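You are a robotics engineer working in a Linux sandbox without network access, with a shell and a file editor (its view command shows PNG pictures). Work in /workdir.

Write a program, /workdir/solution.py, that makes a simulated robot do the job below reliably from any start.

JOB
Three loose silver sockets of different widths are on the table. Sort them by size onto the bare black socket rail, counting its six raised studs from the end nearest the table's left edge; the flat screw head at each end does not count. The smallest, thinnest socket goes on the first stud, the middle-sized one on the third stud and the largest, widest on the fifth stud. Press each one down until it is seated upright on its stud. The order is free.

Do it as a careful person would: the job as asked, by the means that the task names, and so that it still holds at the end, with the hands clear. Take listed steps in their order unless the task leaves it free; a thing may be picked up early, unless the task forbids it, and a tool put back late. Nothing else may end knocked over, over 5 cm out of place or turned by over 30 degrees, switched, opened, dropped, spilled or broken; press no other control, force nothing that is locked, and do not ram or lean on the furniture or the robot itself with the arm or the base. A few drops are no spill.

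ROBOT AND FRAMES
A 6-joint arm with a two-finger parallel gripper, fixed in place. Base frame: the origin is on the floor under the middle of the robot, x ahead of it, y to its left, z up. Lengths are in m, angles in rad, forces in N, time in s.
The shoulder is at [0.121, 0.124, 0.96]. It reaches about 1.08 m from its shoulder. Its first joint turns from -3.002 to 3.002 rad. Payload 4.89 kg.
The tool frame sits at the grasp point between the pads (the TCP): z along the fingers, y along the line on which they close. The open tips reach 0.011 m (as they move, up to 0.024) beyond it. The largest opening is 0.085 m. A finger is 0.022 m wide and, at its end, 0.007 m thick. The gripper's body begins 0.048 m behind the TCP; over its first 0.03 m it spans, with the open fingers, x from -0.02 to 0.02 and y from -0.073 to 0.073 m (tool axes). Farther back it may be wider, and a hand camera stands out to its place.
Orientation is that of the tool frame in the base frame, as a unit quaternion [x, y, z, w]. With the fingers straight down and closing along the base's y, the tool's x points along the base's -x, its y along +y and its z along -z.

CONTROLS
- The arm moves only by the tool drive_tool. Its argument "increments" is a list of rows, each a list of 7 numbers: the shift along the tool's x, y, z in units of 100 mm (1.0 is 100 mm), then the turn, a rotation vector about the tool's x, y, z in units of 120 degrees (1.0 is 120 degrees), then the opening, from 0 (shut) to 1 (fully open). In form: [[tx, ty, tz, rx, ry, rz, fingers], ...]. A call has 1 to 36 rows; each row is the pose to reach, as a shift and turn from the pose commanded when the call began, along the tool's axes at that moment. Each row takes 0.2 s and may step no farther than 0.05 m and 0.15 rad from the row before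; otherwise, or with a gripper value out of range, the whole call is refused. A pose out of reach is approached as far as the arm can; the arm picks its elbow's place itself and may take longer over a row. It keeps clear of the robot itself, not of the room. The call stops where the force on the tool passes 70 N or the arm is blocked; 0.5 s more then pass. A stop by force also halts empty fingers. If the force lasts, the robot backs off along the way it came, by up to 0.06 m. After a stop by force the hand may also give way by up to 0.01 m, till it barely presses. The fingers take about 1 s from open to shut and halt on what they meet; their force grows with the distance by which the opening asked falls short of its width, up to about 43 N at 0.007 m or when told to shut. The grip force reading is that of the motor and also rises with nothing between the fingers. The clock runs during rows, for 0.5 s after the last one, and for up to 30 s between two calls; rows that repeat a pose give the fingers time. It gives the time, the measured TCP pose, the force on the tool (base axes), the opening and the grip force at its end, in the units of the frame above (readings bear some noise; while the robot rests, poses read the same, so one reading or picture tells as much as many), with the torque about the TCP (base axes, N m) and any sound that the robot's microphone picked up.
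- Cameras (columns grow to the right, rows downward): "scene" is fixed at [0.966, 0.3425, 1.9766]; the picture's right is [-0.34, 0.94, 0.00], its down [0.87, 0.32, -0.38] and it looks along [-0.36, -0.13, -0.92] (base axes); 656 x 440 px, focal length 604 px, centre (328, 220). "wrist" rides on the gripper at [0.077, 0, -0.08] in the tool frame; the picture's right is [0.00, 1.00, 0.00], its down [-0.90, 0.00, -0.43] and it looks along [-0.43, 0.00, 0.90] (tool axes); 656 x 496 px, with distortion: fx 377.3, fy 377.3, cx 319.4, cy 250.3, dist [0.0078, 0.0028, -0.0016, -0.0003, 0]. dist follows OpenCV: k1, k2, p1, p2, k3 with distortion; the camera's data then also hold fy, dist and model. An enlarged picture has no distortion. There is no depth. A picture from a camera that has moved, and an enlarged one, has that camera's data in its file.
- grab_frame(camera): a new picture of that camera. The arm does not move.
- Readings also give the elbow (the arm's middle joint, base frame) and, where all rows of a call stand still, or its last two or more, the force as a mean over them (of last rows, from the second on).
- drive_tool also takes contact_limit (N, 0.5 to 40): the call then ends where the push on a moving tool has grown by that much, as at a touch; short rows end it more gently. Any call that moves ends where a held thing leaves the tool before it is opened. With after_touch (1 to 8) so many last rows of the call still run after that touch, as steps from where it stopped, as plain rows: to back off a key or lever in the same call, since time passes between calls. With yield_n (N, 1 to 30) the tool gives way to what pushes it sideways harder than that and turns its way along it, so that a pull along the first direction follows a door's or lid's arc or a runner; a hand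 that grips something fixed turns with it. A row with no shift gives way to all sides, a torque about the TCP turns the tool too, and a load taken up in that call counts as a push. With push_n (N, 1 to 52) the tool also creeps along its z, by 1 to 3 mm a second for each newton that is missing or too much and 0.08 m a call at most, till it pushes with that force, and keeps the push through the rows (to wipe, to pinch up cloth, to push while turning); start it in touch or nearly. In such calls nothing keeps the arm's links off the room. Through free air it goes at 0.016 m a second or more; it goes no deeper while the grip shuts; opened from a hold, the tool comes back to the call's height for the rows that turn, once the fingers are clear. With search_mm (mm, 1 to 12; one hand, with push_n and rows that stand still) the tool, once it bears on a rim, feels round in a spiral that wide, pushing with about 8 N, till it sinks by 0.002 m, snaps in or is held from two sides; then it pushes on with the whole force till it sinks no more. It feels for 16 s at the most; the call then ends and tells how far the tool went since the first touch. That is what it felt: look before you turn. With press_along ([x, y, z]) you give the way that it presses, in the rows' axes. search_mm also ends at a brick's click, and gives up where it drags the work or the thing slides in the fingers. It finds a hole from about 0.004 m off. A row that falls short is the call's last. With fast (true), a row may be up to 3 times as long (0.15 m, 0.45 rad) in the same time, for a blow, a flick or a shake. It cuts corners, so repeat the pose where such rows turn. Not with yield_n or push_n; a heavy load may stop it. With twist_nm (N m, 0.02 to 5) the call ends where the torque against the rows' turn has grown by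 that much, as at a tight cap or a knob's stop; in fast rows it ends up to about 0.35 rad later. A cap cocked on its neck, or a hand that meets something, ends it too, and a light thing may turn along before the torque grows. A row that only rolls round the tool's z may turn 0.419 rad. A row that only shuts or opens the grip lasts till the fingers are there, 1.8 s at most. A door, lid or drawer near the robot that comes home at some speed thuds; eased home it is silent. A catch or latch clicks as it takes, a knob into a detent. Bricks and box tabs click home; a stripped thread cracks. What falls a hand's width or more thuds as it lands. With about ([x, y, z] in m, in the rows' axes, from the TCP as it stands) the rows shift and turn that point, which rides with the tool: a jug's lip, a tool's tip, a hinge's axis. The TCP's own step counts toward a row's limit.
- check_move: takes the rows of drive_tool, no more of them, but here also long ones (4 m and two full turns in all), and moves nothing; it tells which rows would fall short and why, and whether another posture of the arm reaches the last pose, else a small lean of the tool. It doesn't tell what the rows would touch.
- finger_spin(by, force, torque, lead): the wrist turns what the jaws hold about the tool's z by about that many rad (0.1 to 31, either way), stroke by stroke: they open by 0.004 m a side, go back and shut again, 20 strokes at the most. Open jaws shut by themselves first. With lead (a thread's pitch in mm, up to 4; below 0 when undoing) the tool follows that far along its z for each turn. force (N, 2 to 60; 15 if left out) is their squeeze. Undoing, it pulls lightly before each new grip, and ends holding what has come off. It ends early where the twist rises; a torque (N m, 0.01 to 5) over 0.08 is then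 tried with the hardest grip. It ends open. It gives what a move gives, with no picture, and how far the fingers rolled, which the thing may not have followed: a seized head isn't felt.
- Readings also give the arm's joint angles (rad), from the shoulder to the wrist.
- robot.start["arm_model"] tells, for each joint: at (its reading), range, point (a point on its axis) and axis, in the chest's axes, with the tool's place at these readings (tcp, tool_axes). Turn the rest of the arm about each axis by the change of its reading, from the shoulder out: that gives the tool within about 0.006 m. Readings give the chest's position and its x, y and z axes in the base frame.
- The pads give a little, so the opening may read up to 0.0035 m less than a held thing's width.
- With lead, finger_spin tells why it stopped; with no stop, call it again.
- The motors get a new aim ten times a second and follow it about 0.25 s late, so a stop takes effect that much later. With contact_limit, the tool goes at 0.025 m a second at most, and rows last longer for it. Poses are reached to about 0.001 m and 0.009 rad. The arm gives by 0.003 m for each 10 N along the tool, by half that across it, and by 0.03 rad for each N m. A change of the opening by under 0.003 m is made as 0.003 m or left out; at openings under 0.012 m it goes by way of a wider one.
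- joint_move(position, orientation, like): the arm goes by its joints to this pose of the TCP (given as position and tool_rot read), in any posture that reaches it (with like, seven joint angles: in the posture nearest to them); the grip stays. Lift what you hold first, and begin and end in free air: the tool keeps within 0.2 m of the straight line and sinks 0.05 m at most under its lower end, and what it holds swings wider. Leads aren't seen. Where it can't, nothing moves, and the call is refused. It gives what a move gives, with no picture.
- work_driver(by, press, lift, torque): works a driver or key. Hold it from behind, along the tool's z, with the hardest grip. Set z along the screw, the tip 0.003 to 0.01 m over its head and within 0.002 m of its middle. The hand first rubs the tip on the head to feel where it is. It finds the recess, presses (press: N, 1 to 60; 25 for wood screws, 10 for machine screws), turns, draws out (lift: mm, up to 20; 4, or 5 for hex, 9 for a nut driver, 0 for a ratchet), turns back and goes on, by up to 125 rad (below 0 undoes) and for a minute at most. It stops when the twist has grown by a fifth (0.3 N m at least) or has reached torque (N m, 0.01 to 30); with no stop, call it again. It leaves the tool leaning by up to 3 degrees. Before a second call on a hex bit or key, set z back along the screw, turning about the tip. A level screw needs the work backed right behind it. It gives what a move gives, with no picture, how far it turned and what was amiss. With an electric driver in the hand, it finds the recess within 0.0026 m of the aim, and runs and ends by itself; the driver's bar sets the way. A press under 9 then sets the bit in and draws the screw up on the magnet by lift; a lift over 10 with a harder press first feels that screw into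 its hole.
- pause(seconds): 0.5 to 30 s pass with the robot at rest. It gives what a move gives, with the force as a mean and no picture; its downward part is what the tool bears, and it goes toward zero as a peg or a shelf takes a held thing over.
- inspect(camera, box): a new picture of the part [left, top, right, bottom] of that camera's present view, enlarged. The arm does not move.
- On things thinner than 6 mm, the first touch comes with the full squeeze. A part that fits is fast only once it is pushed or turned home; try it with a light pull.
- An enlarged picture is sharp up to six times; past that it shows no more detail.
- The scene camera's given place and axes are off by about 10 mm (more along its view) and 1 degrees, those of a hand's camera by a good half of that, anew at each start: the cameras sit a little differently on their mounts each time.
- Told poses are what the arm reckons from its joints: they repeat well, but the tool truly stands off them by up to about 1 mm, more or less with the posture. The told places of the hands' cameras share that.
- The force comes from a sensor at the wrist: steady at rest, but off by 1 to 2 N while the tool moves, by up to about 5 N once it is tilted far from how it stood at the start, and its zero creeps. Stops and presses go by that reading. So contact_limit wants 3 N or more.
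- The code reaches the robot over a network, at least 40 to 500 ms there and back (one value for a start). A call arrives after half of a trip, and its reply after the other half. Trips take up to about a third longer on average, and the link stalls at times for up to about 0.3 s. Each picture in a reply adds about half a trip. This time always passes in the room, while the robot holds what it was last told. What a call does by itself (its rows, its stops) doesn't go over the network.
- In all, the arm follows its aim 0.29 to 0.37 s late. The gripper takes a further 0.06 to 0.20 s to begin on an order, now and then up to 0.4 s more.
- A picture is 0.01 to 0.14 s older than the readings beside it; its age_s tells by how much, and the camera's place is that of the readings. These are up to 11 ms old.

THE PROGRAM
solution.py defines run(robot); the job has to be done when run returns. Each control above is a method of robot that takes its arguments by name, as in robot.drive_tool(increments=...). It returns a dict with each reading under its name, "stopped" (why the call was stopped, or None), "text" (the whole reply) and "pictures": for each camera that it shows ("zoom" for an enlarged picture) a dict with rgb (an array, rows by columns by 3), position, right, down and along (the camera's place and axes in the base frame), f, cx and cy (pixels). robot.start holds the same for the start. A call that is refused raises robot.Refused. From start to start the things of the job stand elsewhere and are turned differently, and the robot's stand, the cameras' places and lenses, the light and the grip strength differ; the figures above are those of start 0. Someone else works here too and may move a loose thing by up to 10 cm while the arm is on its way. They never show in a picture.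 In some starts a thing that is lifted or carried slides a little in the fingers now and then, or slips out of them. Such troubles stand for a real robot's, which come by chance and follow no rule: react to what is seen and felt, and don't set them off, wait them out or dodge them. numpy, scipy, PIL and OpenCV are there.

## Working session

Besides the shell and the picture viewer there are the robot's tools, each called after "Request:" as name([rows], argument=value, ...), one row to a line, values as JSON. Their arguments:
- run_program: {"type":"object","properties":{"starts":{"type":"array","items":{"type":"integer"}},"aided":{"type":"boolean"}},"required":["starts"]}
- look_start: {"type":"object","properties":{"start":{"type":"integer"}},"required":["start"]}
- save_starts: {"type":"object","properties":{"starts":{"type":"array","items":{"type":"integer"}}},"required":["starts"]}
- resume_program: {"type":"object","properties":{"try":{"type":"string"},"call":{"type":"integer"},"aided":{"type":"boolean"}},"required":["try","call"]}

Start 0 reads:
time_s: 0.0
position: [0.6072, -0.1226, 1.0093]
tool_rot: [-0.002, 1.0, 0.001, -0.001]
wrist_force: [0.0, 0.0, 0.0]
moment: [0.0, 0.0, 0.0]
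width: 0.085
finger_force: 0.1
joint angles: [-0.463, 0.175, 0.0, 1.724, 1.899, 1.569, -0.466]
elbow: [0.1289, -0.0271, 1.378]
chest position: [-0.0002, -0.0001, 0.96]
chest axes: [[1.0, 0.0004, 0.0], [-0.0004, 1.0, 0.0], [0.0, 0.0, 1.0]]
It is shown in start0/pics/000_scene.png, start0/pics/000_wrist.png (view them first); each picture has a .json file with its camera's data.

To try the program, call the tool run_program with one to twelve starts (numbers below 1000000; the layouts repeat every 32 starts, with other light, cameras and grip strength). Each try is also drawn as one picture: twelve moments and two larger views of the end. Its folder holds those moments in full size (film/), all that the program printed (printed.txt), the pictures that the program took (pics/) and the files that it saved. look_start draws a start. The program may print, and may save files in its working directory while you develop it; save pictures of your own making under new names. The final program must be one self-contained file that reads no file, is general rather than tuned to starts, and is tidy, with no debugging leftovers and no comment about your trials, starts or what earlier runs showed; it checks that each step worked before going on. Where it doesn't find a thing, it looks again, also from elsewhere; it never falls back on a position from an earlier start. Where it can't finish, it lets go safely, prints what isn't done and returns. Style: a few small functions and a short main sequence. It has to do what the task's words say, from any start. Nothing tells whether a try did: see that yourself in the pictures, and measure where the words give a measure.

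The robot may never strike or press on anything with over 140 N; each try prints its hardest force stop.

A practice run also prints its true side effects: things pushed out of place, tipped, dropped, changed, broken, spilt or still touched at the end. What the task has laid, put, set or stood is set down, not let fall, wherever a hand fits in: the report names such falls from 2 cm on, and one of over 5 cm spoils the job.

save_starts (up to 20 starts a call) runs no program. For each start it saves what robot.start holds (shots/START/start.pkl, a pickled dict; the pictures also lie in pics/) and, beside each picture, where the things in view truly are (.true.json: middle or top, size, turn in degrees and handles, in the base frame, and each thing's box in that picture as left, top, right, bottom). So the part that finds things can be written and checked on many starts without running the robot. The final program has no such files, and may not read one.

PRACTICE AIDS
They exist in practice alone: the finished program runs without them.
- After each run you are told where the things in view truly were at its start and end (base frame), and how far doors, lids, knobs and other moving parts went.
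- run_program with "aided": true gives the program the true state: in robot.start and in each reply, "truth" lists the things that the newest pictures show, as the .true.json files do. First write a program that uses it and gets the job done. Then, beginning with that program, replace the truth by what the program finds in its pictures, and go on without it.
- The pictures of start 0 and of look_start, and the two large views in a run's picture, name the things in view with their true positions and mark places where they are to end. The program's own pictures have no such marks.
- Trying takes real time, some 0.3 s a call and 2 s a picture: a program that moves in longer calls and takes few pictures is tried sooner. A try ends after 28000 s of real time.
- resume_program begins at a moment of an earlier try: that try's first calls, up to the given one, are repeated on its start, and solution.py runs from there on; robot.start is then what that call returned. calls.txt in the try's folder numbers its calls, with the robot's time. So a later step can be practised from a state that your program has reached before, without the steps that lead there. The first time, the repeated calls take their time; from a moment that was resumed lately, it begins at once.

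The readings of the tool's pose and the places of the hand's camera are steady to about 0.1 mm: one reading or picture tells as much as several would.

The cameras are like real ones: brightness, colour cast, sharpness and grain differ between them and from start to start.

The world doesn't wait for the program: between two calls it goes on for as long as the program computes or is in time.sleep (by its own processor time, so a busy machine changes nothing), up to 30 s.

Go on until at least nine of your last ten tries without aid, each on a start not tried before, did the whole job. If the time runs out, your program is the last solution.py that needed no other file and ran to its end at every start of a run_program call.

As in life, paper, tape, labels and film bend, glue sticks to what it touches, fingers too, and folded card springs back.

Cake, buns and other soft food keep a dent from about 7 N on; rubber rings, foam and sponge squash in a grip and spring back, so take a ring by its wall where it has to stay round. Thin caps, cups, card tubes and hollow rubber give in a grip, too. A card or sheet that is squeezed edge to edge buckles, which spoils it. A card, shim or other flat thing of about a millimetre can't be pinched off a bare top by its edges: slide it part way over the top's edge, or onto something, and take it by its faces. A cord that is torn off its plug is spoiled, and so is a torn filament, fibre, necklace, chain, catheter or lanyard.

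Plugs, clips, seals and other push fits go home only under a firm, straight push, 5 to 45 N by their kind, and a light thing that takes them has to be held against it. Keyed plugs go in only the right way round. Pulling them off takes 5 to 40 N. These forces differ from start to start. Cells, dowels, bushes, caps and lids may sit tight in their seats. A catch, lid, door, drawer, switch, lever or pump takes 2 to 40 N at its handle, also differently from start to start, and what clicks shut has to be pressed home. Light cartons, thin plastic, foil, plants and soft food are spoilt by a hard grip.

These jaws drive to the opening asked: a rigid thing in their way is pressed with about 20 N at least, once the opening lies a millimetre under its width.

```bash
cd /workdir; ls -laR . | head -50; cat start0/pics/*.json; nproc; python3 -V
```

```text
.:
total 16
drwxr-xr-x  4 agent agent 4096 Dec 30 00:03 .
drwxr-xr-x 22 root  root  4096 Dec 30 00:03 ..
drwxr-xr-x  2 agent agent 4096 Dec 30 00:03 pics
drwxr-xr-x  3 agent agent 4096 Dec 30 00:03 start0

./pics:
total 8
drwxr-xr-x 2 agent agent 4096 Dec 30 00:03 .
drwxr-xr-x 4 agent agent 4096 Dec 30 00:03 ..

./start0:
total 12
drwxr-xr-x 3 agent agent 4096 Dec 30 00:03 .
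drwxr-xr-x 4 agent agent 4096 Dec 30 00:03 ..
drwxr-xr-x 2 agent agent 4096 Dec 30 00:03 pics

./start0/pics:
total 756
drwxr-xr-x 2 agent agent   4096 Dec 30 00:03 .
drwxr-xr-x 3 agent agent   4096 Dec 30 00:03 ..
-rw-r--r-- 1 agent agent    196 Jan  1  1970 000_scene.json
-rw-r--r-- 1 agent agent 397333 Jan  1  1970 000_scene.png
-rw-r--r-- 1 agent agent    273 Jan  1  1970 000_wrist.json
-rw-r--r-- 1 agent agent 354082 Jan  1  1970 000_wrist.png
{"position": [0.966, 0.3425, 1.9766], "right": [-0.345, 0.9386, 0.0], "down": [0.8667, 0.3185, -0.3838], "along": [-0.3603, -0.1324, -0.9234], "f": 604.4, "cx": 328.0, "cy": 220.0, "age_s": 0.031}{"position": [0.5307, -0.1241, 1.0888], "right": [-0.0046, 1.0, 0.0036], "down": [0.903, 0.0026, 0.4296], "along": [0.4296, 0.0053, -0.903], "f": 377.3, "cx": 319.4, "cy": 250.3, "fy": 377.3, "dist": [0.0078, 0.0028, -0.0016, -0.0003, 0], "model": "radial", "age_s": 0.028}2
Python 3.13.15
```

View /workdir/start0/pics/000_scene.png

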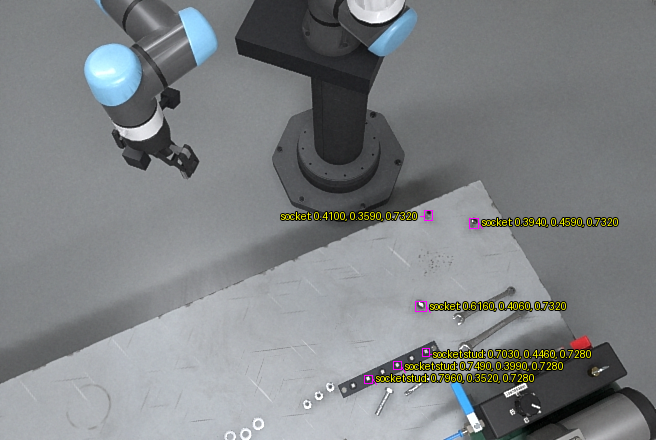

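View /workdir/start0/pics/000_wrist.png

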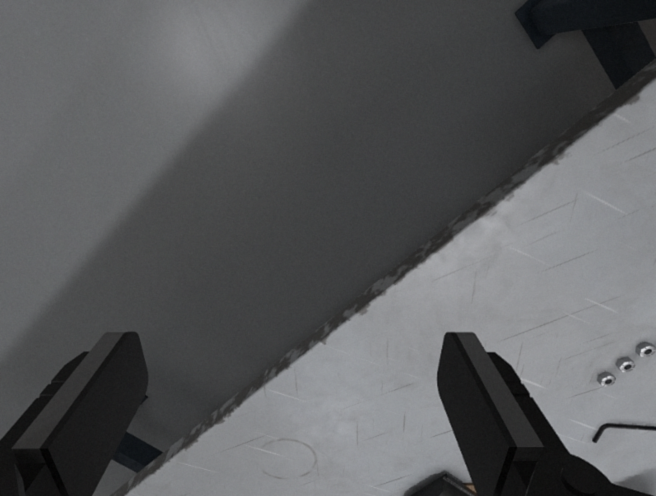

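Request:
save_starts(starts=[0,1,2,3,4,5,6,7,8,9,10,11,12,13,14,15,16,17,18,19])

```text
shots/0: start.pkl, pics/000_scene.true.json, pics/000_wrist.true.json
shots/1: start.pkl, pics/000_scene.true.json, pics/000_wrist.true.json
shots/2: start.pkl, pics/000_scene.true.json, pics/000_wrist.true.json
shots/3: start.pkl, pics/000_scene.true.json, pics/000_wrist.true.json
shots/4: start.pkl, pics/000_scene.true.json, pics/000_wrist.true.json
shots/5: start.pkl, pics/000_scene.true.json, pics/000_wrist.true.json
shots/6: start.pkl, pics/000_scene.true.json, pics/000_wrist.true.json
shots/7: start.pkl, pics/000_scene.true.json, pics/000_wrist.true.json
shots/8: start.pkl, pics/000_scene.true.json, pics/000_wrist.true.json
shots/9: start.pkl, pics/000_scene.true.json, pics/000_wrist.true.json
shots/10: start.pkl, pics/000_scene.true.json, pics/000_wrist.true.json
shots/11: start.pkl, pics/000_scene.true.json, pics/000_wrist.true.json
shots/12: start.pkl, pics/000_scene.true.json, pics/000_wrist.true.json
shots/13: start.pkl, pics/000_scene.true.json, pics/000_wrist.true.json
shots/14: start.pkl, pics/000_scene.true.json, pics/000_wrist.true.json
shots/15: start.pkl, pics/000_scene.true.json, pics/000_wrist.true.json
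shots/16: start.pkl, pics/000_scene.true.json, pics/000_wrist.true.json
shots/17: start.pkl, pics/000_scene.true.json, pics/000_wrist.true.json
shots/18: start.pkl, pics/000_scene.true.json, pics/000_wrist.true.json
shots/19: start.pkl, pics/000_scene.true.json, pics/000_wrist.true.json
```

Request:
look_start(start=1)

```text
time_s: 0.0
position: [0.3216, 0.4181, 1.0122]
tool_rot: [0.0, 1.0, 0.0, 0.0]
wrist_force: [0.0, 0.0, 0.0]
moment: [0.0, 0.0, 0.0]
width: 0.0853
finger_force: 0.1
joint angles: [0.737, 0.012, 0.0, 1.899, 1.911, 1.571, 0.737]
elbow: [0.0589, 0.0079, 1.3851]
chest position: [-0.0, 0.0001, 0.9602]
chest axes: [[1.0, 0.0, 0.0], [0.0, 1.0, 0.0], [0.0, 0.0, 1.0]]
pictures: runs/002_start1/pics/000_scene.png, runs/002_start1/pics/000_wrist.png
```

Request:
save_starts(starts=[20,21,22,23,24,25,26,27,28,29,30,31])

```text
shots/20: start.pkl, pics/000_scene.true.json, pics/000_wrist.true.json
shots/21: start.pkl, pics/000_scene.true.json, pics/000_wrist.true.json
shots/22: start.pkl, pics/000_scene.true.json, pics/000_wrist.true.json
shots/23: start.pkl, pics/000_scene.true.json, pics/000_wrist.true.json
shots/24: start.pkl, pics/000_scene.true.json, pics/000_wrist.true.json
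shots/25: start.pkl, pics/000_scene.true.json, pics/000_wrist.true.json
shots/26: start.pkl, pics/000_scene.true.json, pics/000_wrist.true.json
shots/27: start.pkl, pics/000_scene.true.json, pics/000_wrist.true.json
shots/28: start.pkl, pics/000_scene.true.json, pics/000_wrist.true.json
shots/29: start.pkl, pics/000_scene.true.json, pics/000_wrist.true.json
shots/30: start.pkl, pics/000_scene.true.json, pics/000_wrist.true.json
shots/31: start.pkl, pics/000_scene.true.json, pics/000_wrist.true.json
```

```bash
cd /workdir; ls -R shots/0; cat shots/0/pics/*.true.json; python3 -c "
import pickle
s=pickle.load(open('shots/0/start.pkl','rb'))
for k,v in s.items():
    if k=='pictures':
        for c,p in v.items(): print(c,{a:(b if a!='rgb' else b.shape) for a,b in p.items()})
    else: print(k,repr(v))
"
```

```text
shots/0:
pics
start.pkl

shots/0/pics:
000_scene.json
000_scene.png
000_scene.true.json
000_wrist.json
000_wrist.png
000_wrist.true.json
{"time_s": 0.0, "things": [{"name": "socket", "centre": [0.41, 0.359, 0.732], "size": [0.014, 0.014, 0.025], "yaw": 159.0, "tilt": 0, "foot_top_z": [0.72, 0.745], "box": [424, 210, 432, 220]}, {"name": "socket stud", "centre": [0.703, 0.446, 0.728], "size": [0.016, 0.016, 0.003], "yaw": -45.0, "tilt": 0, "foot_top_z": [0.726, 0.729], "box": [422, 348, 429, 356]}, {"name": "socket", "centre": [0.394, 0.459, 0.732], "size": [0.017, 0.017, 0.025], "yaw": -93.0, "tilt": 0, "foot_top_z": [0.72, 0.745], "box": [469, 218, 478, 228]}, {"name": "socket stud", "centre": [0.749, 0.399, 0.728], "size": [0.016, 0.016, 0.003], "yaw": -45.0, "tilt": 0, "foot_top_z": [0.726, 0.729], "box": [393, 361, 401, 369]}, {"name": "socket", "centre": [0.616, 0.406, 0.732], "size": [0.019, 0.019, 0.025], "yaw": 178.0, "tilt": 0, "foot_top_z": [0.72, 0.745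], "box": [415, 301, 426, 311]}, {"name": "socket stud", "centre": [0.796, 0.352, 0.728], "size": [0.016, 0.016, 0.003], "yaw": -45.0, "tilt": 0, "foot_top_z": [0.726, 0.729], "box": [364, 375, 372, 383]}]}{"time_s": 0.0, "things": [{"name": "socket", "centre": [0.41, 0.359, 0.732], "size": [0.014, 0.014, 0.025], "yaw": 159.0, "tilt": 0, "foot_top_z": [0.72, 0.745]}, {"name": "socket stud", "centre": [0.703, 0.446, 0.728], "size": [0.016, 0.016, 0.003], "yaw": -45.0, "tilt": 0, "foot_top_z": [0.726, 0.729]}, {"name": "socket", "centre": [0.394, 0.459, 0.732], "size": [0.017, 0.017, 0.025], "yaw": -93.0, "tilt": 0, "foot_top_z": [0.72, 0.745]}, {"name": "socket stud", "centre": [0.749, 0.399, 0.728], "size": [0.016, 0.016, 0.003], "yaw": -45.0, "tilt": 0, "foot_top_z": [0.726, 0.729]}, {"name": "socket", "centre": [0.616, 0.406, 0.732], "size": [0.019, 0.019, 0.025], "yaw": 178.0, "tilt": 0, "foot_top_z": [0.72, 0.745]}, {"name": "socket stud", "centre": [0.796, 0.352, 0.728], "size": [0.016, 0.016, 0.003], "yaw": -45.0, "tilt": 0, "foot_top_z": [0.726, 0.729]}]}stopped None
text 'time_s: 0.0\nposition: [0.6072, -0.1226, 1.0093]\ntool_rot: [-0.002, 1.0, 0.001, -0.001]\nwrist_force: [0.0, 0.0, 0.0]\nmoment: [0.0, 0.0, 0.0]\nwidth: 0.085\nfinger_force: 0.1\njoint angles: [-0.463, 0.175, 0.0, 1.724, 1.899, 1.569, -0.466]\nelbow: [0.1289, -0.0271, 1.378]\nchest position: [-0.0002, -0.0001, 0.96]\nchest axes: [[1.0, 0.0004, 0.0], [-0.0004, 1.0, 0.0], [0.0, 0.0, 1.0]]'
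time_s 0.0
position [0.6072, -0.1226, 1.0093]
tool_rot [-0.002, 1.0, 0.001, -0.001]
wrist_force [0.0, 0.0, 0.0]
moment [0.0, 0.0, 0.0]
width 0.085
finger_force 0.1
joint angles [-0.463, 0.175, 0.0, 1.724, 1.899, 1.569, -0.466]
elbow [0.1289, -0.0271, 1.378]
chest position [-0.0002, -0.0001, 0.96]
chest axes [[1.0, 0.0004, 0.0], [-0.0004, 1.0, 0.0], [0.0, 0.0, 1.0]]
scene {'position': array([0.966 , 0.3425, 1.9766]), 'right': array([-0.345 ,  0.9386,  0.    ]), 'down': array([ 0.8667,  0.3185, -0.3838]), 'along': array([-0.3603, -0.1324, -0.9234]), 'f': 604.4, 'cx': 328.0, 'cy': 220.0, 'age_s': 0.031, 'rgb': (440, 656, 3)}
wrist {'position': array([ 0.5307, -0.1241,  1.0888]), 'right': array([-0.0046,  1.    ,  0.0036]), 'down': array([0.903 , 0.0026, 0.4296]), 'along': array([ 0.4296,  0.0053, -0.903 ]), 'f': 377.3, 'cx': 319.4, 'cy': 250.3, 'fy': 377.3, 'dist': array([ 0.0078,  0.0028, -0.0016, -0.0003,  0.    ]), 'model': 'radial', 'age_s': 0.028, 'rgb': (496, 656, 3)}
arm_model {'at': [-0.46286, 0.17541, 0.0, 1.72508, 1.89874, 1.56923, -0.466], 'range': [[-2.96706, 2.96706], [-1.65806, 1.95477], [0.0, 0.0], [0.03491, 2.86234], [-1.15192, 4.76475], [-2.96706, 2.96706], [-3.05433, 3.05433]], 'point': [[0.06, 0.0, 0.0], [0.1216, 0.1235, 0.0], [0.1216, 0.1235, 0.0], [0.1295, -0.0268, 0.4185], [0.4613, -0.1925, 0.2915], [0.518, -0.0788, 0.2915], [0.6074, -0.1232, 0.1914]], 'axis': [[0.0, 0.0, 1.0], [0.4465, 0.8948, 0.0], [0.0, 0.0, 0.0], [0.4465, 0.8948, 0.0], [-0.4465, -0.8948, 0.0], [-0.8948, 0.4465, 0.0019], [-0.001, 0.0023, -1.0]], 'slides': [False, False, False, False, False, False, False], 'tcp': [0.6073, -0.1229, 0.0493], 'tool_axes': [[-1.0, -0.0031, 0.001], [-0.0031, 1.0, 0.0023], [-0.001, 0.0023, -1.0]]}
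```

View /workdir/runs/002_start1/pics/000_scene.png

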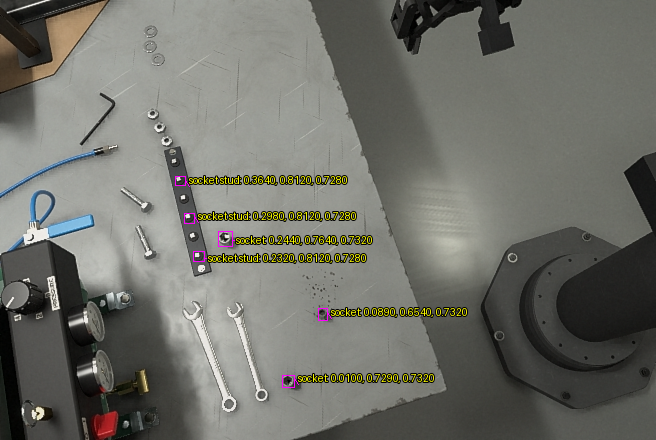

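View /workdir/runs/002_start1/pics/000_wrist.png

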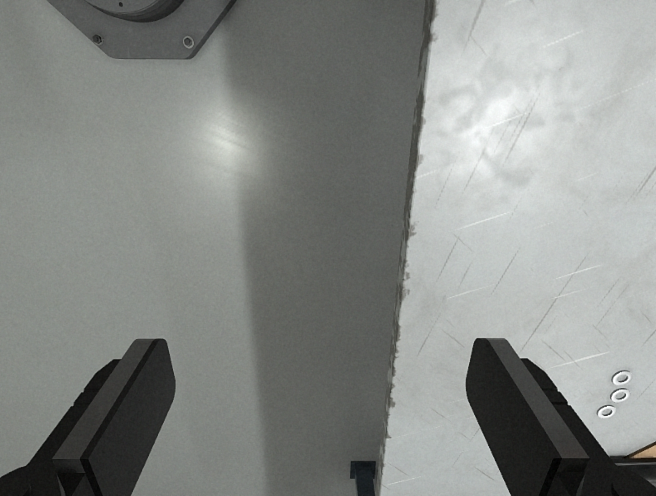

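```bash
cd /workdir; cat > ov.py <<'E'
import pickle,json,numpy as np,cv2
ims=[]
for i in range(32):
    s=pickle.load(open(f'shots/{i}/start.pkl','rb'))
    t=json.load(open(f'shots/{i}/pics/000_scene.true.json'))['things']
    sc=s['pictures']['scene']
    print(i,'tcp',s['position'],s['tool_rot'],'chest',s['chest position'],'cam',sc['position'],sc['f'],sc['rgb'].shape, s['pictures']['wrist']['f'],s['pictures']['wrist']['rgb'].shape, s['joint angles'])
    for x in t: print('    ',x['name'],x['centre'],x['size'],x['yaw'],x['tilt'],x['foot_top_z'],x.get('box'))
    im=sc['rgb'][:,:,::-1].copy()
    cv2.putText(im,str(i),(5,25),0,0.9,(0,255,255),2)
    ims.append(cv2.resize(im,(656,440)))
for k in range(4):
    g=ims[k*9:k*9+9]
    while len(g)<9: g.append(g[0]*0)
    cv2.imwrite(f'ov{k}.png',np.vstack([np.hstack(g[r*3:r*3+3]) for r in range(3)]))
E
python3 ov.py
```

```text
0 tcp [0.6072, -0.1226, 1.0093] [-0.002, 1.0, 0.001, -0.001] chest [-0.0002, -0.0001, 0.96] cam [0.966  0.3425 1.9766] 604.4 (440, 656, 3) 377.3 (496, 656, 3) [-0.463, 0.175, 0.0, 1.724, 1.899, 1.569, -0.466]
     socket [0.41, 0.359, 0.732] [0.014, 0.014, 0.025] 159.0 0 [0.72, 0.745] [424, 210, 432, 220]
     socket stud [0.703, 0.446, 0.728] [0.016, 0.016, 0.003] -45.0 0 [0.726, 0.729] [422, 348, 429, 356]
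     socket [0.394, 0.459, 0.732] [0.017, 0.017, 0.025] -93.0 0 [0.72, 0.745] [469, 218, 478, 228]
     socket stud [0.749, 0.399, 0.728] [0.016, 0.016, 0.003] -45.0 0 [0.726, 0.729] [393, 361, 401, 369]
     socket [0.616, 0.406, 0.732] [0.019, 0.019, 0.025] 178.0 0 [0.72, 0.745] [415, 301, 426, 311]
     socket stud [0.796, 0.352, 0.728] [0.016, 0.016, 0.003] -45.0 0 [0.726, 0.729] [364, 375, 372, 383]
1 tcp [0.3216, 0.4181, 1.0122] [0.0, 1.0, 0.0, 0.0] chest [-0.0, 0.0001, 0.9602] cam [-0.0415  0.6782  1.6123] 597.8 (440, 656, 3) 377.3 (496, 656, 3) [0.737, 0.012, 0.0, 1.899, 1.911, 1.571, 0.737]
     socket [0.089, 0.654, 0.732] [0.014, 0.014, 0.025] 8.0 0 [0.72, 0.745] [318, 308, 327, 320]
     socket stud [0.232, 0.812, 0.728] [0.016, 0.016, 0.003] 0.0 0 [0.726, 0.729] [193, 251, 204, 261]
     socket [0.01, 0.729, 0.732] [0.017, 0.017, 0.025] 135.0 0 [0.72, 0.745] [282, 375, 294, 387]
     socket stud [0.298, 0.812, 0.728] [0.016, 0.016, 0.003] 0.0 0 [0.726, 0.729] [184, 213, 194, 223]
     socket [0.244, 0.764, 0.732] [0.019, 0.019, 0.025] 151.0 0 [0.72, 0.745] [218, 231, 232, 246]
     socket stud [0.364, 0.812, 0.728] [0.016, 0.016, 0.003] 0.0 0 [0.726, 0.729] [175, 176, 185, 185]
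2 tcp [-0.1583, 0.4397, 1.0118] [0.001, 1.0, 0.0, 0.0] chest [-0.0001, 0.0, 0.9599] cam [0.296  0.676  1.6691] 409.5 (440, 656, 3) 377.3 (496, 656, 3) [1.756, 0.007, 0.0, 1.906, 1.911, 1.571, 1.756]
     socket [0.191, 0.505, 0.732] [0.014, 0.014, 0.025] 85.0 0 [0.72, 0.745] [314, 233, 320, 240]
     socket stud [0.232, 0.762, 0.728] [0.016, 0.016, 0.003] 0.0 0 [0.726, 0.729] [376, 328, 383, 335]
     socket [0.017, 0.613, 0.732] [0.017, 0.017, 0.025] -108.0 0 [0.72, 0.745] [397, 217, 406, 225]
     socket stud [0.298, 0.762, 0.728] [0.016, 0.016, 0.003] 0.0 0 [0.726, 0.729] [354, 349, 361, 356]
     socket [0.278, 0.631, 0.732] [0.019, 0.019, 0.025] -150.0 0 [0.72, 0.745] [321, 297, 329, 306]
     socket stud [0.364, 0.762, 0.728] [0.016, 0.016, 0.003] 0.0 0 [0.726, 0.729] [332, 369, 339, 377]
3 tcp [-0.2468, 0.5568, 0.9261] [0.001, 1.0, -0.001, 0.0] chest [-0.0, 0.0001, 0.9601] cam [0.2357 0.3362 1.7071] 573.6 (440, 656, 3) 377.3 (496, 656, 3) [1.862, 0.421, 0.0, 1.627, 2.046, 1.571, 1.864]
     socket [0.217, 0.492, 0.732] [0.014, 0.014, 0.025] 98.0 0 [0.72, 0.745] [339, 263, 347, 273]
     socket stud [0.232, 0.762, 0.728] [0.016, 0.016, 0.003] 0.0 0 [0.726, 0.729] [392, 128, 401, 136]
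     socket [0.041, 0.575, 0.732] [0.017, 0.017, 0.025] 126.0 0 [0.72, 0.745] [258, 186, 268, 198]
     socket stud [0.298, 0.762, 0.728] [0.016, 0.016, 0.003] 0.0 0 [0.726, 0.729] [427, 138, 436, 147]
     socket [0.234, 0.622, 0.732] [0.019, 0.019, 0.025] 118.0 0 [0.72, 0.745] [369, 194, 381, 207]
     socket stud [0.364, 0.762, 0.728] [0.016, 0.016, 0.003] 0.0 0 [0.726, 0.729] [461, 149, 471, 158]
     spanner [0.07, 0.725, 0.723] [0.152, 0.025, 0.008] 3.0 1 [0.718, 0.728] [266, 110, 345, 140]
     spanner [0.08, 0.78, 0.724] [0.174, 0.03, 0.009] 8.0 1 [0.718, 0.729] [275, 87, 366, 115]
4 tcp [0.1893, 0.511, 0.9265] [0.0, 1.0, 0.0, 0.0] chest [-0.0002, 0.0, 0.9598] cam [0.1278 0.6297 1.65  ] 596.4 (440, 656, 3) 377.3 (496, 656, 3) [1.066, 0.185, 0.0, 1.948, 2.135, 1.571, 1.066]
     socket [0.159, 0.482, 0.732] [0.014, 0.014, 0.025] 113.0 0 [0.72, 0.745] [354, 199, 363, 210]
     socket stud [0.182, 0.762, 0.728] [0.016, 0.016, 0.003] 0.0 0 [0.726, 0.729] [247, 349, 258, 360]
     socket [0.055, 0.623, 0.732] [0.017, 0.017, 0.025] 106.0 0 [0.72, 0.745] [366, 311, 378, 323]
     socket stud [0.248, 0.762, 0.728] [0.016, 0.016, 0.003] 0.0 0 [0.726, 0.729] [210, 326, 221, 337]
     socket [0.245, 0.532, 0.732] [0.019, 0.019, 0.025] -49.0 0 [0.72, 0.745] [288, 196, 301, 210]
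     socket stud [0.314, 0.762, 0.728] [0.016, 0.016, 0.003] 0.0 0 [0.726, 0.729] [174, 304, 185, 315]
     spanner [0.02, 0.725, 0.723] [0.152, 0.025, 0.008] 3.0 1 [0.718, 0.728] [312, 359, 403, 415]Traceback (most recent call last):
  File "/workdir/ov.py", line 8, in <module>
    for x in t: print('    ',x['name'],x['centre'],x['size'],x['yaw'],x['tilt'],x['foot_top_z'],x.get('box'))
                                                   ~^^^^^^^^
KeyError: 'size'
```

View /workdir/ov0.png

```text
The path /workdir/ov0.png does not exist. Please provide a valid path.
```

```bash
cd /workdir; cat > ov.py <<'E'
import pickle,json,numpy as np,cv2
ims=[]
for i in range(32):
    s=pickle.load(open(f'shots/{i}/start.pkl','rb'))
    t=json.load(open(f'shots/{i}/pics/000_scene.true.json'))['things']
    sc=s['pictures']['scene']
    print(i,'tcp',s['position'],'cam',sc['position'],sc['f'],sc['rgb'].shape, s['pictures']['wrist']['f'])
    print('    S',[(x['centre'],x['size'][0],x['yaw'],'box' in x) for x in t if x['name']=='socket'])
    print('    R',[(x['centre'],x['yaw'],'box' in x) for x in t if x['name']=='socket stud'], set(x['name'] for x in t)-{'socket','socket stud'})
    im=sc['rgb'][:,:,::-1].copy()
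    cv2.putText(im,str(i),(5,25),0,0.9,(0,255,255),2)
    ims.append(cv2.resize(im,(656,440)))
for k in range(4):
    g=ims[k*9:k*9+9]
    while len(g)<9: g.append(g[0]*0)
    cv2.imwrite(f'ov{k}.png',np.vstack([np.hstack(g[r*3:r*3+3]) for r in range(3)]))
E
python3 ov.py
```

```text
0 tcp [0.6072, -0.1226, 1.0093] cam [0.966  0.3425 1.9766] 604.4 (440, 656, 3) 377.3
    S [([0.41, 0.359, 0.732], 0.014, 159.0, True), ([0.394, 0.459, 0.732], 0.017, -93.0, True), ([0.616, 0.406, 0.732], 0.019, 178.0, True)]
    R [([0.703, 0.446, 0.728], -45.0, True), ([0.749, 0.399, 0.728], -45.0, True), ([0.796, 0.352, 0.728], -45.0, True)] set()
1 tcp [0.3216, 0.4181, 1.0122] cam [-0.0415  0.6782  1.6123] 597.8 (440, 656, 3) 377.3
    S [([0.089, 0.654, 0.732], 0.014, 8.0, True), ([0.01, 0.729, 0.732], 0.017, 135.0, True), ([0.244, 0.764, 0.732], 0.019, 151.0, True)]
    R [([0.232, 0.812, 0.728], 0.0, True), ([0.298, 0.812, 0.728], 0.0, True), ([0.364, 0.812, 0.728], 0.0, True)] set()
2 tcp [-0.1583, 0.4397, 1.0118] cam [0.296  0.676  1.6691] 409.5 (440, 656, 3) 377.3
    S [([0.191, 0.505, 0.732], 0.014, 85.0, True), ([0.017, 0.613, 0.732], 0.017, -108.0, True), ([0.278, 0.631, 0.732], 0.019, -150.0, True)]
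    R [([0.232, 0.762, 0.728], 0.0, True), ([0.298, 0.762, 0.728], 0.0, True), ([0.364, 0.762, 0.728], 0.0, True)] set()
3 tcp [-0.2468, 0.5568, 0.9261] cam [0.2357 0.3362 1.7071] 573.6 (440, 656, 3) 377.3
    S [([0.217, 0.492, 0.732], 0.014, 98.0, True), ([0.041, 0.575, 0.732], 0.017, 126.0, True), ([0.234, 0.622, 0.732], 0.019, 118.0, True)]
    R [([0.232, 0.762, 0.728], 0.0, True), ([0.298, 0.762, 0.728], 0.0, True), ([0.364, 0.762, 0.728], 0.0, True)] {'spanner'}
4 tcp [0.1893, 0.511, 0.9265] cam [0.1278 0.6297 1.65  ] 596.4 (440, 656, 3) 377.3
    S [([0.159, 0.482, 0.732], 0.014, 113.0, True), ([0.055, 0.623, 0.732], 0.017, 106.0, True), ([0.245, 0.532, 0.732], 0.019, -49.0, True)]
    R [([0.182, 0.762, 0.728], 0.0, True), ([0.248, 0.762, 0.728], 0.0, True), ([0.314, 0.762, 0.728], 0.0, True)] {'air valve lever', 'bolt', 'nut', 'spanner'}
5 tcp [0.1225, 0.517, 0.987] cam [0.3567 0.5862 1.6283] 604.4 (440, 656, 3) 377.3
    S [([0.161, 0.505, 0.732], 0.014, -2.0, True), ([0.133, 0.646, 0.732], 0.017, 76.0, True), ([0.198, 0.58, 0.732], 0.019, 81.0, True)]
    R [([0.232, 0.762, 0.728], 0.0, True), ([0.298, 0.762, 0.728], 0.0, True), ([0.364, 0.762, 0.728], 0.0, True)] {'air valve lever', 'bolt', 'spanner', 'pressure knob', 'compressor switch', 'drain cock', 'safety valve ring'}
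6 tcp [-0.2102, 0.5088, 0.9588] cam [0.0263 0.5814 1.7301] 604.4 (440, 656, 3) 377.3
    S [([0.126, 0.593, 0.732], 0.014, 21.0, True), ([0.071, 0.668, 0.732], 0.017, -101.0, True), ([0.335, 0.63, 0.732], 0.019, -104.0, True)]
    R [([0.282, 0.812, 0.728], 0.0, True), ([0.348, 0.812, 0.728], 0.0, True), ([0.414, 0.812, 0.728], 0.0, True)] set()
7 tcp [-0.2119, 0.4995, 0.9403] cam [0.0291 0.5367 1.7091] 596.7 (440, 656, 3) 377.3
    S [([0.189, 0.608, 0.732], 0.014, 125.0, True), ([0.088, 0.713, 0.732], 0.017, 82.0, True), ([0.228, 0.63, 0.732], 0.019, -76.0, True)]
    R [([0.232, 0.812, 0.728], 0.0, True), ([0.298, 0.812, 0.728], 0.0, True), ([0.364, 0.812, 0.728], 0.0, True)] set()
8 tcp [-0.2027, 0.4752, 0.9648] cam [0.0032 0.5951 1.7074] 604.4 (440, 656, 3) 377.3
    S [([0.108, 0.603, 0.732], 0.014, 126.0, True), ([-0.001, 0.682, 0.732], 0.017, -157.0, True), ([0.245, 0.74, 0.732], 0.019, 116.0, True)]
    R [([0.232, 0.812, 0.728], 0.0, True), ([0.298, 0.812, 0.728], 0.0, True), ([0.364, 0.812, 0.728], 0.0, True)] set()
9 tcp [0.1079, 0.4799, 0.9806] cam [0.1833 0.7897 1.6475] 604.4 (440, 656, 3) 377.3
    S [([0.179, 0.611, 0.732], 0.014, -104.0, True), ([0.093, 0.766, 0.732], 0.017, -36.0, True), ([0.268, 0.641, 0.732], 0.019, 94.0, True)]
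    R [([0.282, 0.862, 0.728], 0.0, True), ([0.348, 0.862, 0.728], 0.0, True), ([0.414, 0.862, 0.728], 0.0, True)] {'spanner'}
10 tcp [0.5359, 0.1287, 1.0197] cam [0.5983 0.1906 1.6682] 604.4 (440, 656, 3) 377.3
    S [([0.502, 0.307, 0.732], 0.014, 152.0, True), ([0.431, 0.481, 0.732], 0.017, 119.0, True), ([0.674, 0.403, 0.732], 0.019, 109.0, True)]
    R [([0.738, 0.41, 0.728], -45.0, True), ([0.785, 0.364, 0.728], -45.0, True), ([0.831, 0.317, 0.728], -45.0, True)] set()
11 tcp [0.1547, 0.488, 0.9525] cam [0.0719 0.4038 1.5538] 489.1 (440, 656, 3) 377.3
    S [([0.116, 0.692, 0.732], 0.014, 47.0, True), ([0.097, 0.771, 0.732], 0.017, -110.0, True), ([0.23, 0.787, 0.732], 0.019, -153.0, True)]
    R [([0.182, 0.862, 0.728], 0.0, True), ([0.248, 0.862, 0.728], 0.0, True), ([0.314, 0.862, 0.728], 0.0, True)] {'spanner'}
12 tcp [0.0153, 0.5893, 0.9696] cam [0.1782 0.7363 1.6389] 545.8 (440, 656, 3) 377.3
    S [([0.257, 0.645, 0.732], 0.014, 65.0, True), ([0.075, 0.7, 0.732], 0.017, -133.0, True), ([0.278, 0.772, 0.732], 0.019, -20.0, True)]
    R [([0.232, 0.862, 0.728], 0.0, True), ([0.298, 0.862, 0.728], 0.0, True), ([0.364, 0.862, 0.728], 0.0, True)] {'spanner'}
13 tcp [0.2685, 0.5729, 1.0291] cam [-0.0526  0.7684  1.5799] 604.4 (440, 656, 3) 377.3
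    S [([0.121, 0.67, 0.732], 0.014, -75.0, True), ([0.054, 0.685, 0.732], 0.017, 151.0, True), ([0.143, 0.787, 0.732], 0.019, 85.0, True)]
    R [([0.182, 0.862, 0.728], 0.0, True), ([0.248, 0.862, 0.728], 0.0, True), ([0.314, 0.862, 0.728], 0.0, True)] {'air valve lever', 'nut'}
14 tcp [0.247, 0.4186, 0.9447] cam [0.1165 0.7292 1.5711] 604.4 (440, 656, 3) 377.3
    S [([0.257, 0.569, 0.732], 0.014, -26.0, True), ([0.213, 0.596, 0.732], 0.017, -155.0, True), ([0.273, 0.617, 0.732], 0.019, 31.0, True)]
    R [([0.232, 0.762, 0.728], 0.0, True), ([0.298, 0.762, 0.728], 0.0, True), ([0.364, 0.762, 0.728], 0.0, True)] {'spanner'}
15 tcp [0.1858, 0.5563, 0.9413] cam [-0.0176  0.4877  1.9835] 604.4 (440, 656, 3) 377.3
    S [([0.176, 0.505, 0.732], 0.014, 133.0, True), ([0.069, 0.55, 0.732], 0.017, 22.0, True), ([0.213, 0.703, 0.732], 0.019, 28.0, True)]
    R [([0.182, 0.762, 0.728], 0.0, True), ([0.248, 0.762, 0.728], 0.0, True), ([0.314, 0.762, 0.728], 0.0, True)] {'nut', 'air valve lever', 'bolt', 'spanner', 'pressure knob', 'compressor switch', 'drain cock'}
16 tcp [0.5228, 0.2015, 0.9579] cam [0.2556 0.3939 1.6348] 458.9 (440, 656, 3) 377.3
    S [([0.423, 0.341, 0.732], 0.014, 65.0, True), ([0.38, 0.407, 0.732], 0.017, -70.0, True), ([0.61, 0.383, 0.732], 0.019, 165.0, True)]
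    R [([0.703, 0.445, 0.728], -45.0, True), ([0.75, 0.399, 0.728], -45.0, True), ([0.796, 0.352, 0.728], -45.0, True)] {'air valve lever', 'bolt', 'nut', 'spanner'}
17 tcp [0.0459, 0.6342, 0.925] cam [0.139  0.69   1.6761] 570.4 (440, 656, 3) 377.3
    S [([0.195, 0.519, 0.732], 0.014, -138.0, True), ([0.07, 0.565, 0.732], 0.017, 65.0, True), ([0.3, 0.593, 0.732], 0.019, -151.0, True)]
    R [([0.282, 0.812, 0.728], 0.0, True), ([0.348, 0.812, 0.728], 0.0, True), ([0.414, 0.812, 0.728], 0.0, True)] {'air valve lever', 'bolt', 'spanner', 'drain cock'}
18 tcp [-0.0655, 0.5342, 0.9924] cam [0.3438 0.8334 1.6297] 477.3 (440, 656, 3) 377.3
    S [([0.316, 0.543, 0.732], 0.014, 118.0, True), ([0.165, 0.673, 0.732], 0.017, 154.0, True), ([0.346, 0.616, 0.732], 0.019, 48.0, True)]
    R [([0.282, 0.812, 0.728], 0.0, True), ([0.348, 0.812, 0.728], 0.0, True), ([0.414, 0.812, 0.728], 0.0, True)] {'compressor switch', 'spanner'}
19 tcp [0.493, 0.3747, 0.9821] cam [0.1627 0.6541 1.6607] 475.0 (440, 656, 3) 377.3
    S [([0.114, 0.629, 0.732], 0.014, 159.0, True), ([0.06, 0.689, 0.732], 0.017, -86.0, True), ([0.285, 0.709, 0.732], 0.019, 130.0, True)]
    R [([0.232, 0.812, 0.728], 0.0, True), ([0.298, 0.812, 0.728], 0.0, True), ([0.364, 0.812, 0.728], 0.0, True)] set()
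20 tcp [0.4058, 0.346, 1.0077] cam [0.1831 0.8932 1.6106] 491.1 (440, 656, 3) 377.3
    S [([0.278, 0.642, 0.732], 0.014, 149.0, True), ([0.14, 0.719, 0.732], 0.017, 164.0, True), ([0.344, 0.696, 0.732], 0.019, 146.0, True)]
    R [([0.282, 0.862, 0.728], 0.0, True), ([0.348, 0.862, 0.728], 0.0, True), ([0.414, 0.862, 0.728], 0.0, True)] set()
21 tcp [0.539, 0.1537, 0.9696] cam [0.2492 0.3414 1.6152] 447.6 (440, 656, 3) 377.3
    S [([0.474, 0.419, 0.732], 0.014, -161.0, True), ([0.465, 0.525, 0.732], 0.017, -101.0, True), ([0.684, 0.391, 0.732], 0.019, 84.0, True)]
    R [([0.738, 0.41, 0.728], -45.0, True), ([0.785, 0.364, 0.728], -45.0, True), ([0.831, 0.317, 0.728], -45.0, True)] {'air valve lever', 'nut', 'spanner'}
22 tcp [0.0952, 0.4441, 1.0127] cam [-0.0561  0.7158  1.5904] 604.4 (440, 656, 3) 377.3
    S [([0.161, 0.571, 0.732], 0.014, 127.0, True), ([0.045, 0.639, 0.732], 0.017, -81.0, True), ([0.207, 0.618, 0.732], 0.019, -99.0, True)]
    R [([0.232, 0.762, 0.728], 0.0, True), ([0.298, 0.762, 0.728], 0.0, True), ([0.364, 0.762, 0.728], 0.0, True)] {'spanner'}
23 tcp [0.2025, 0.3813, 1.018] cam [0.6049 0.5102 1.6693] 567.3 (440, 656, 3) 377.3
    S [([0.514, 0.402, 0.732], 0.014, 128.0, True), ([0.528, 0.582, 0.732], 0.017, -43.0, True), ([0.65, 0.373, 0.732], 0.019, -99.0, True)]
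    R [([0.774, 0.445, 0.728], -45.0, True), ([0.82, 0.399, 0.728], -45.0, True), ([0.867, 0.352, 0.728], -45.0, True)] set()
24 tcp [0.5441, 0.1951, 1.0132] cam [0.4143 0.3758 1.6511] 460.4 (440, 656, 3) 377.3
    S [([0.518, 0.354, 0.732], 0.014, -130.0, True), ([0.459, 0.534, 0.732], 0.017, 74.0, True), ([0.622, 0.354, 0.732], 0.019, -14.0, True)]
    R [([0.703, 0.445, 0.728], -45.0, True), ([0.75, 0.399, 0.728], -45.0, True), ([0.796, 0.352, 0.728], -45.0, True)] {'air valve lever', 'bolt', 'nut', 'spanner'}
25 tcp [0.1684, 0.5417, 1.0258] cam [0.3602 0.6904 1.5969] 533.6 (440, 656, 3) 377.3
    S [([0.267, 0.624, 0.732], 0.014, -177.0, True), ([0.206, 0.662, 0.732], 0.017, -60.0, True), ([0.446, 0.706, 0.732], 0.019, 150.0, True)]
    R [([0.282, 0.812, 0.728], 0.0, True), ([0.348, 0.812, 0.728], 0.0, True), ([0.414, 0.812, 0.728], 0.0, True)] {'air valve lever', 'pressure knob', 'compressor switch', 'spanner', 'safety valve ring'}
26 tcp [0.4962, 0.3848, 0.9885] cam [0.22   0.7124 1.6105] 505.4 (440, 656, 3) 377.3
    S [([0.245, 0.595, 0.732], 0.014, 151.0, True), ([0.192, 0.691, 0.732], 0.017, -99.0, True), ([0.368, 0.659, 0.732], 0.019, 24.0, True)]
    R [([0.282, 0.812, 0.728], 0.0, True), ([0.348, 0.812, 0.728], 0.0, True), ([0.414, 0.812, 0.728], 0.0, True)] set()
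27 tcp [0.1338, 0.4722, 1.0234] cam [-0.0948  0.6955  1.5859] 604.4 (440, 656, 3) 377.3
    S [([0.193, 0.589, 0.732], 0.014, -113.0, True), ([0.033, 0.617, 0.732], 0.017, -129.0, True), ([0.287, 0.662, 0.732], 0.019, 137.0, True)]
    R [([0.232, 0.762, 0.728], 0.0, True), ([0.298, 0.762, 0.728], 0.0, True), ([0.364, 0.762, 0.728], 0.0, True)] {'air valve lever', 'spanner'}
28 tcp [-0.2348, 0.5794, 0.9943] cam [0.0839 0.8444 1.6837] 495.8 (440, 656, 3) 377.3
    S [([0.047, 0.613, 0.732], 0.014, 39.0, True), ([0.015, 0.735, 0.732], 0.017, 47.0, True), ([0.234, 0.736, 0.732], 0.019, -45.0, True)]
    R [([0.182, 0.862, 0.728], 0.0, True), ([0.248, 0.862, 0.728], 0.0, True), ([0.314, 0.862, 0.728], 0.0, True)] {'spanner'}
29 tcp [-0.1397, 0.4363, 0.9938] cam [0.2633 0.8163 1.6641] 453.9 (440, 656, 3) 377.3
    S [([0.151, 0.592, 0.732], 0.014, 22.0, True), ([0.076, 0.64, 0.732], 0.017, 15.0, True), ([0.31, 0.737, 0.732], 0.019, 90.0, True)]
    R [([0.282, 0.812, 0.728], 0.0, True), ([0.348, 0.812, 0.728], 0.0, True), ([0.414, 0.812, 0.728], 0.0, True)] set()
30 tcp [0.0239, 0.5508, 0.9395] cam [0.242 0.686 1.65 ] 441.4 (440, 656, 3) 377.3
    S [([0.225, 0.657, 0.732], 0.014, -128.0, True), ([0.025, 0.713, 0.732], 0.017, 93.0, True), ([0.284, 0.683, 0.732], 0.019, -11.0, True)]
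    R [([0.232, 0.862, 0.728], 0.0, True), ([0.298, 0.862, 0.728], 0.0, True), ([0.364, 0.862, 0.728], 0.0, True)] {'compressor switch', 'spanner'}
31 tcp [0.3587, 0.2806, 0.9758] cam [0.0288 0.6408 1.6277] 604.4 (440, 656, 3) 377.3
    S [([0.33, 0.54, 0.732], 0.014, -127.0, True), ([0.161, 0.658, 0.732], 0.017, -2.0, True), ([0.356, 0.665, 0.732], 0.019, -51.0, True)]
    R [([0.232, 0.812, 0.728], 0.0, True), ([0.298, 0.812, 0.728], 0.0, True), ([0.364, 0.812, 0.728], 0.0, True)] set()
```

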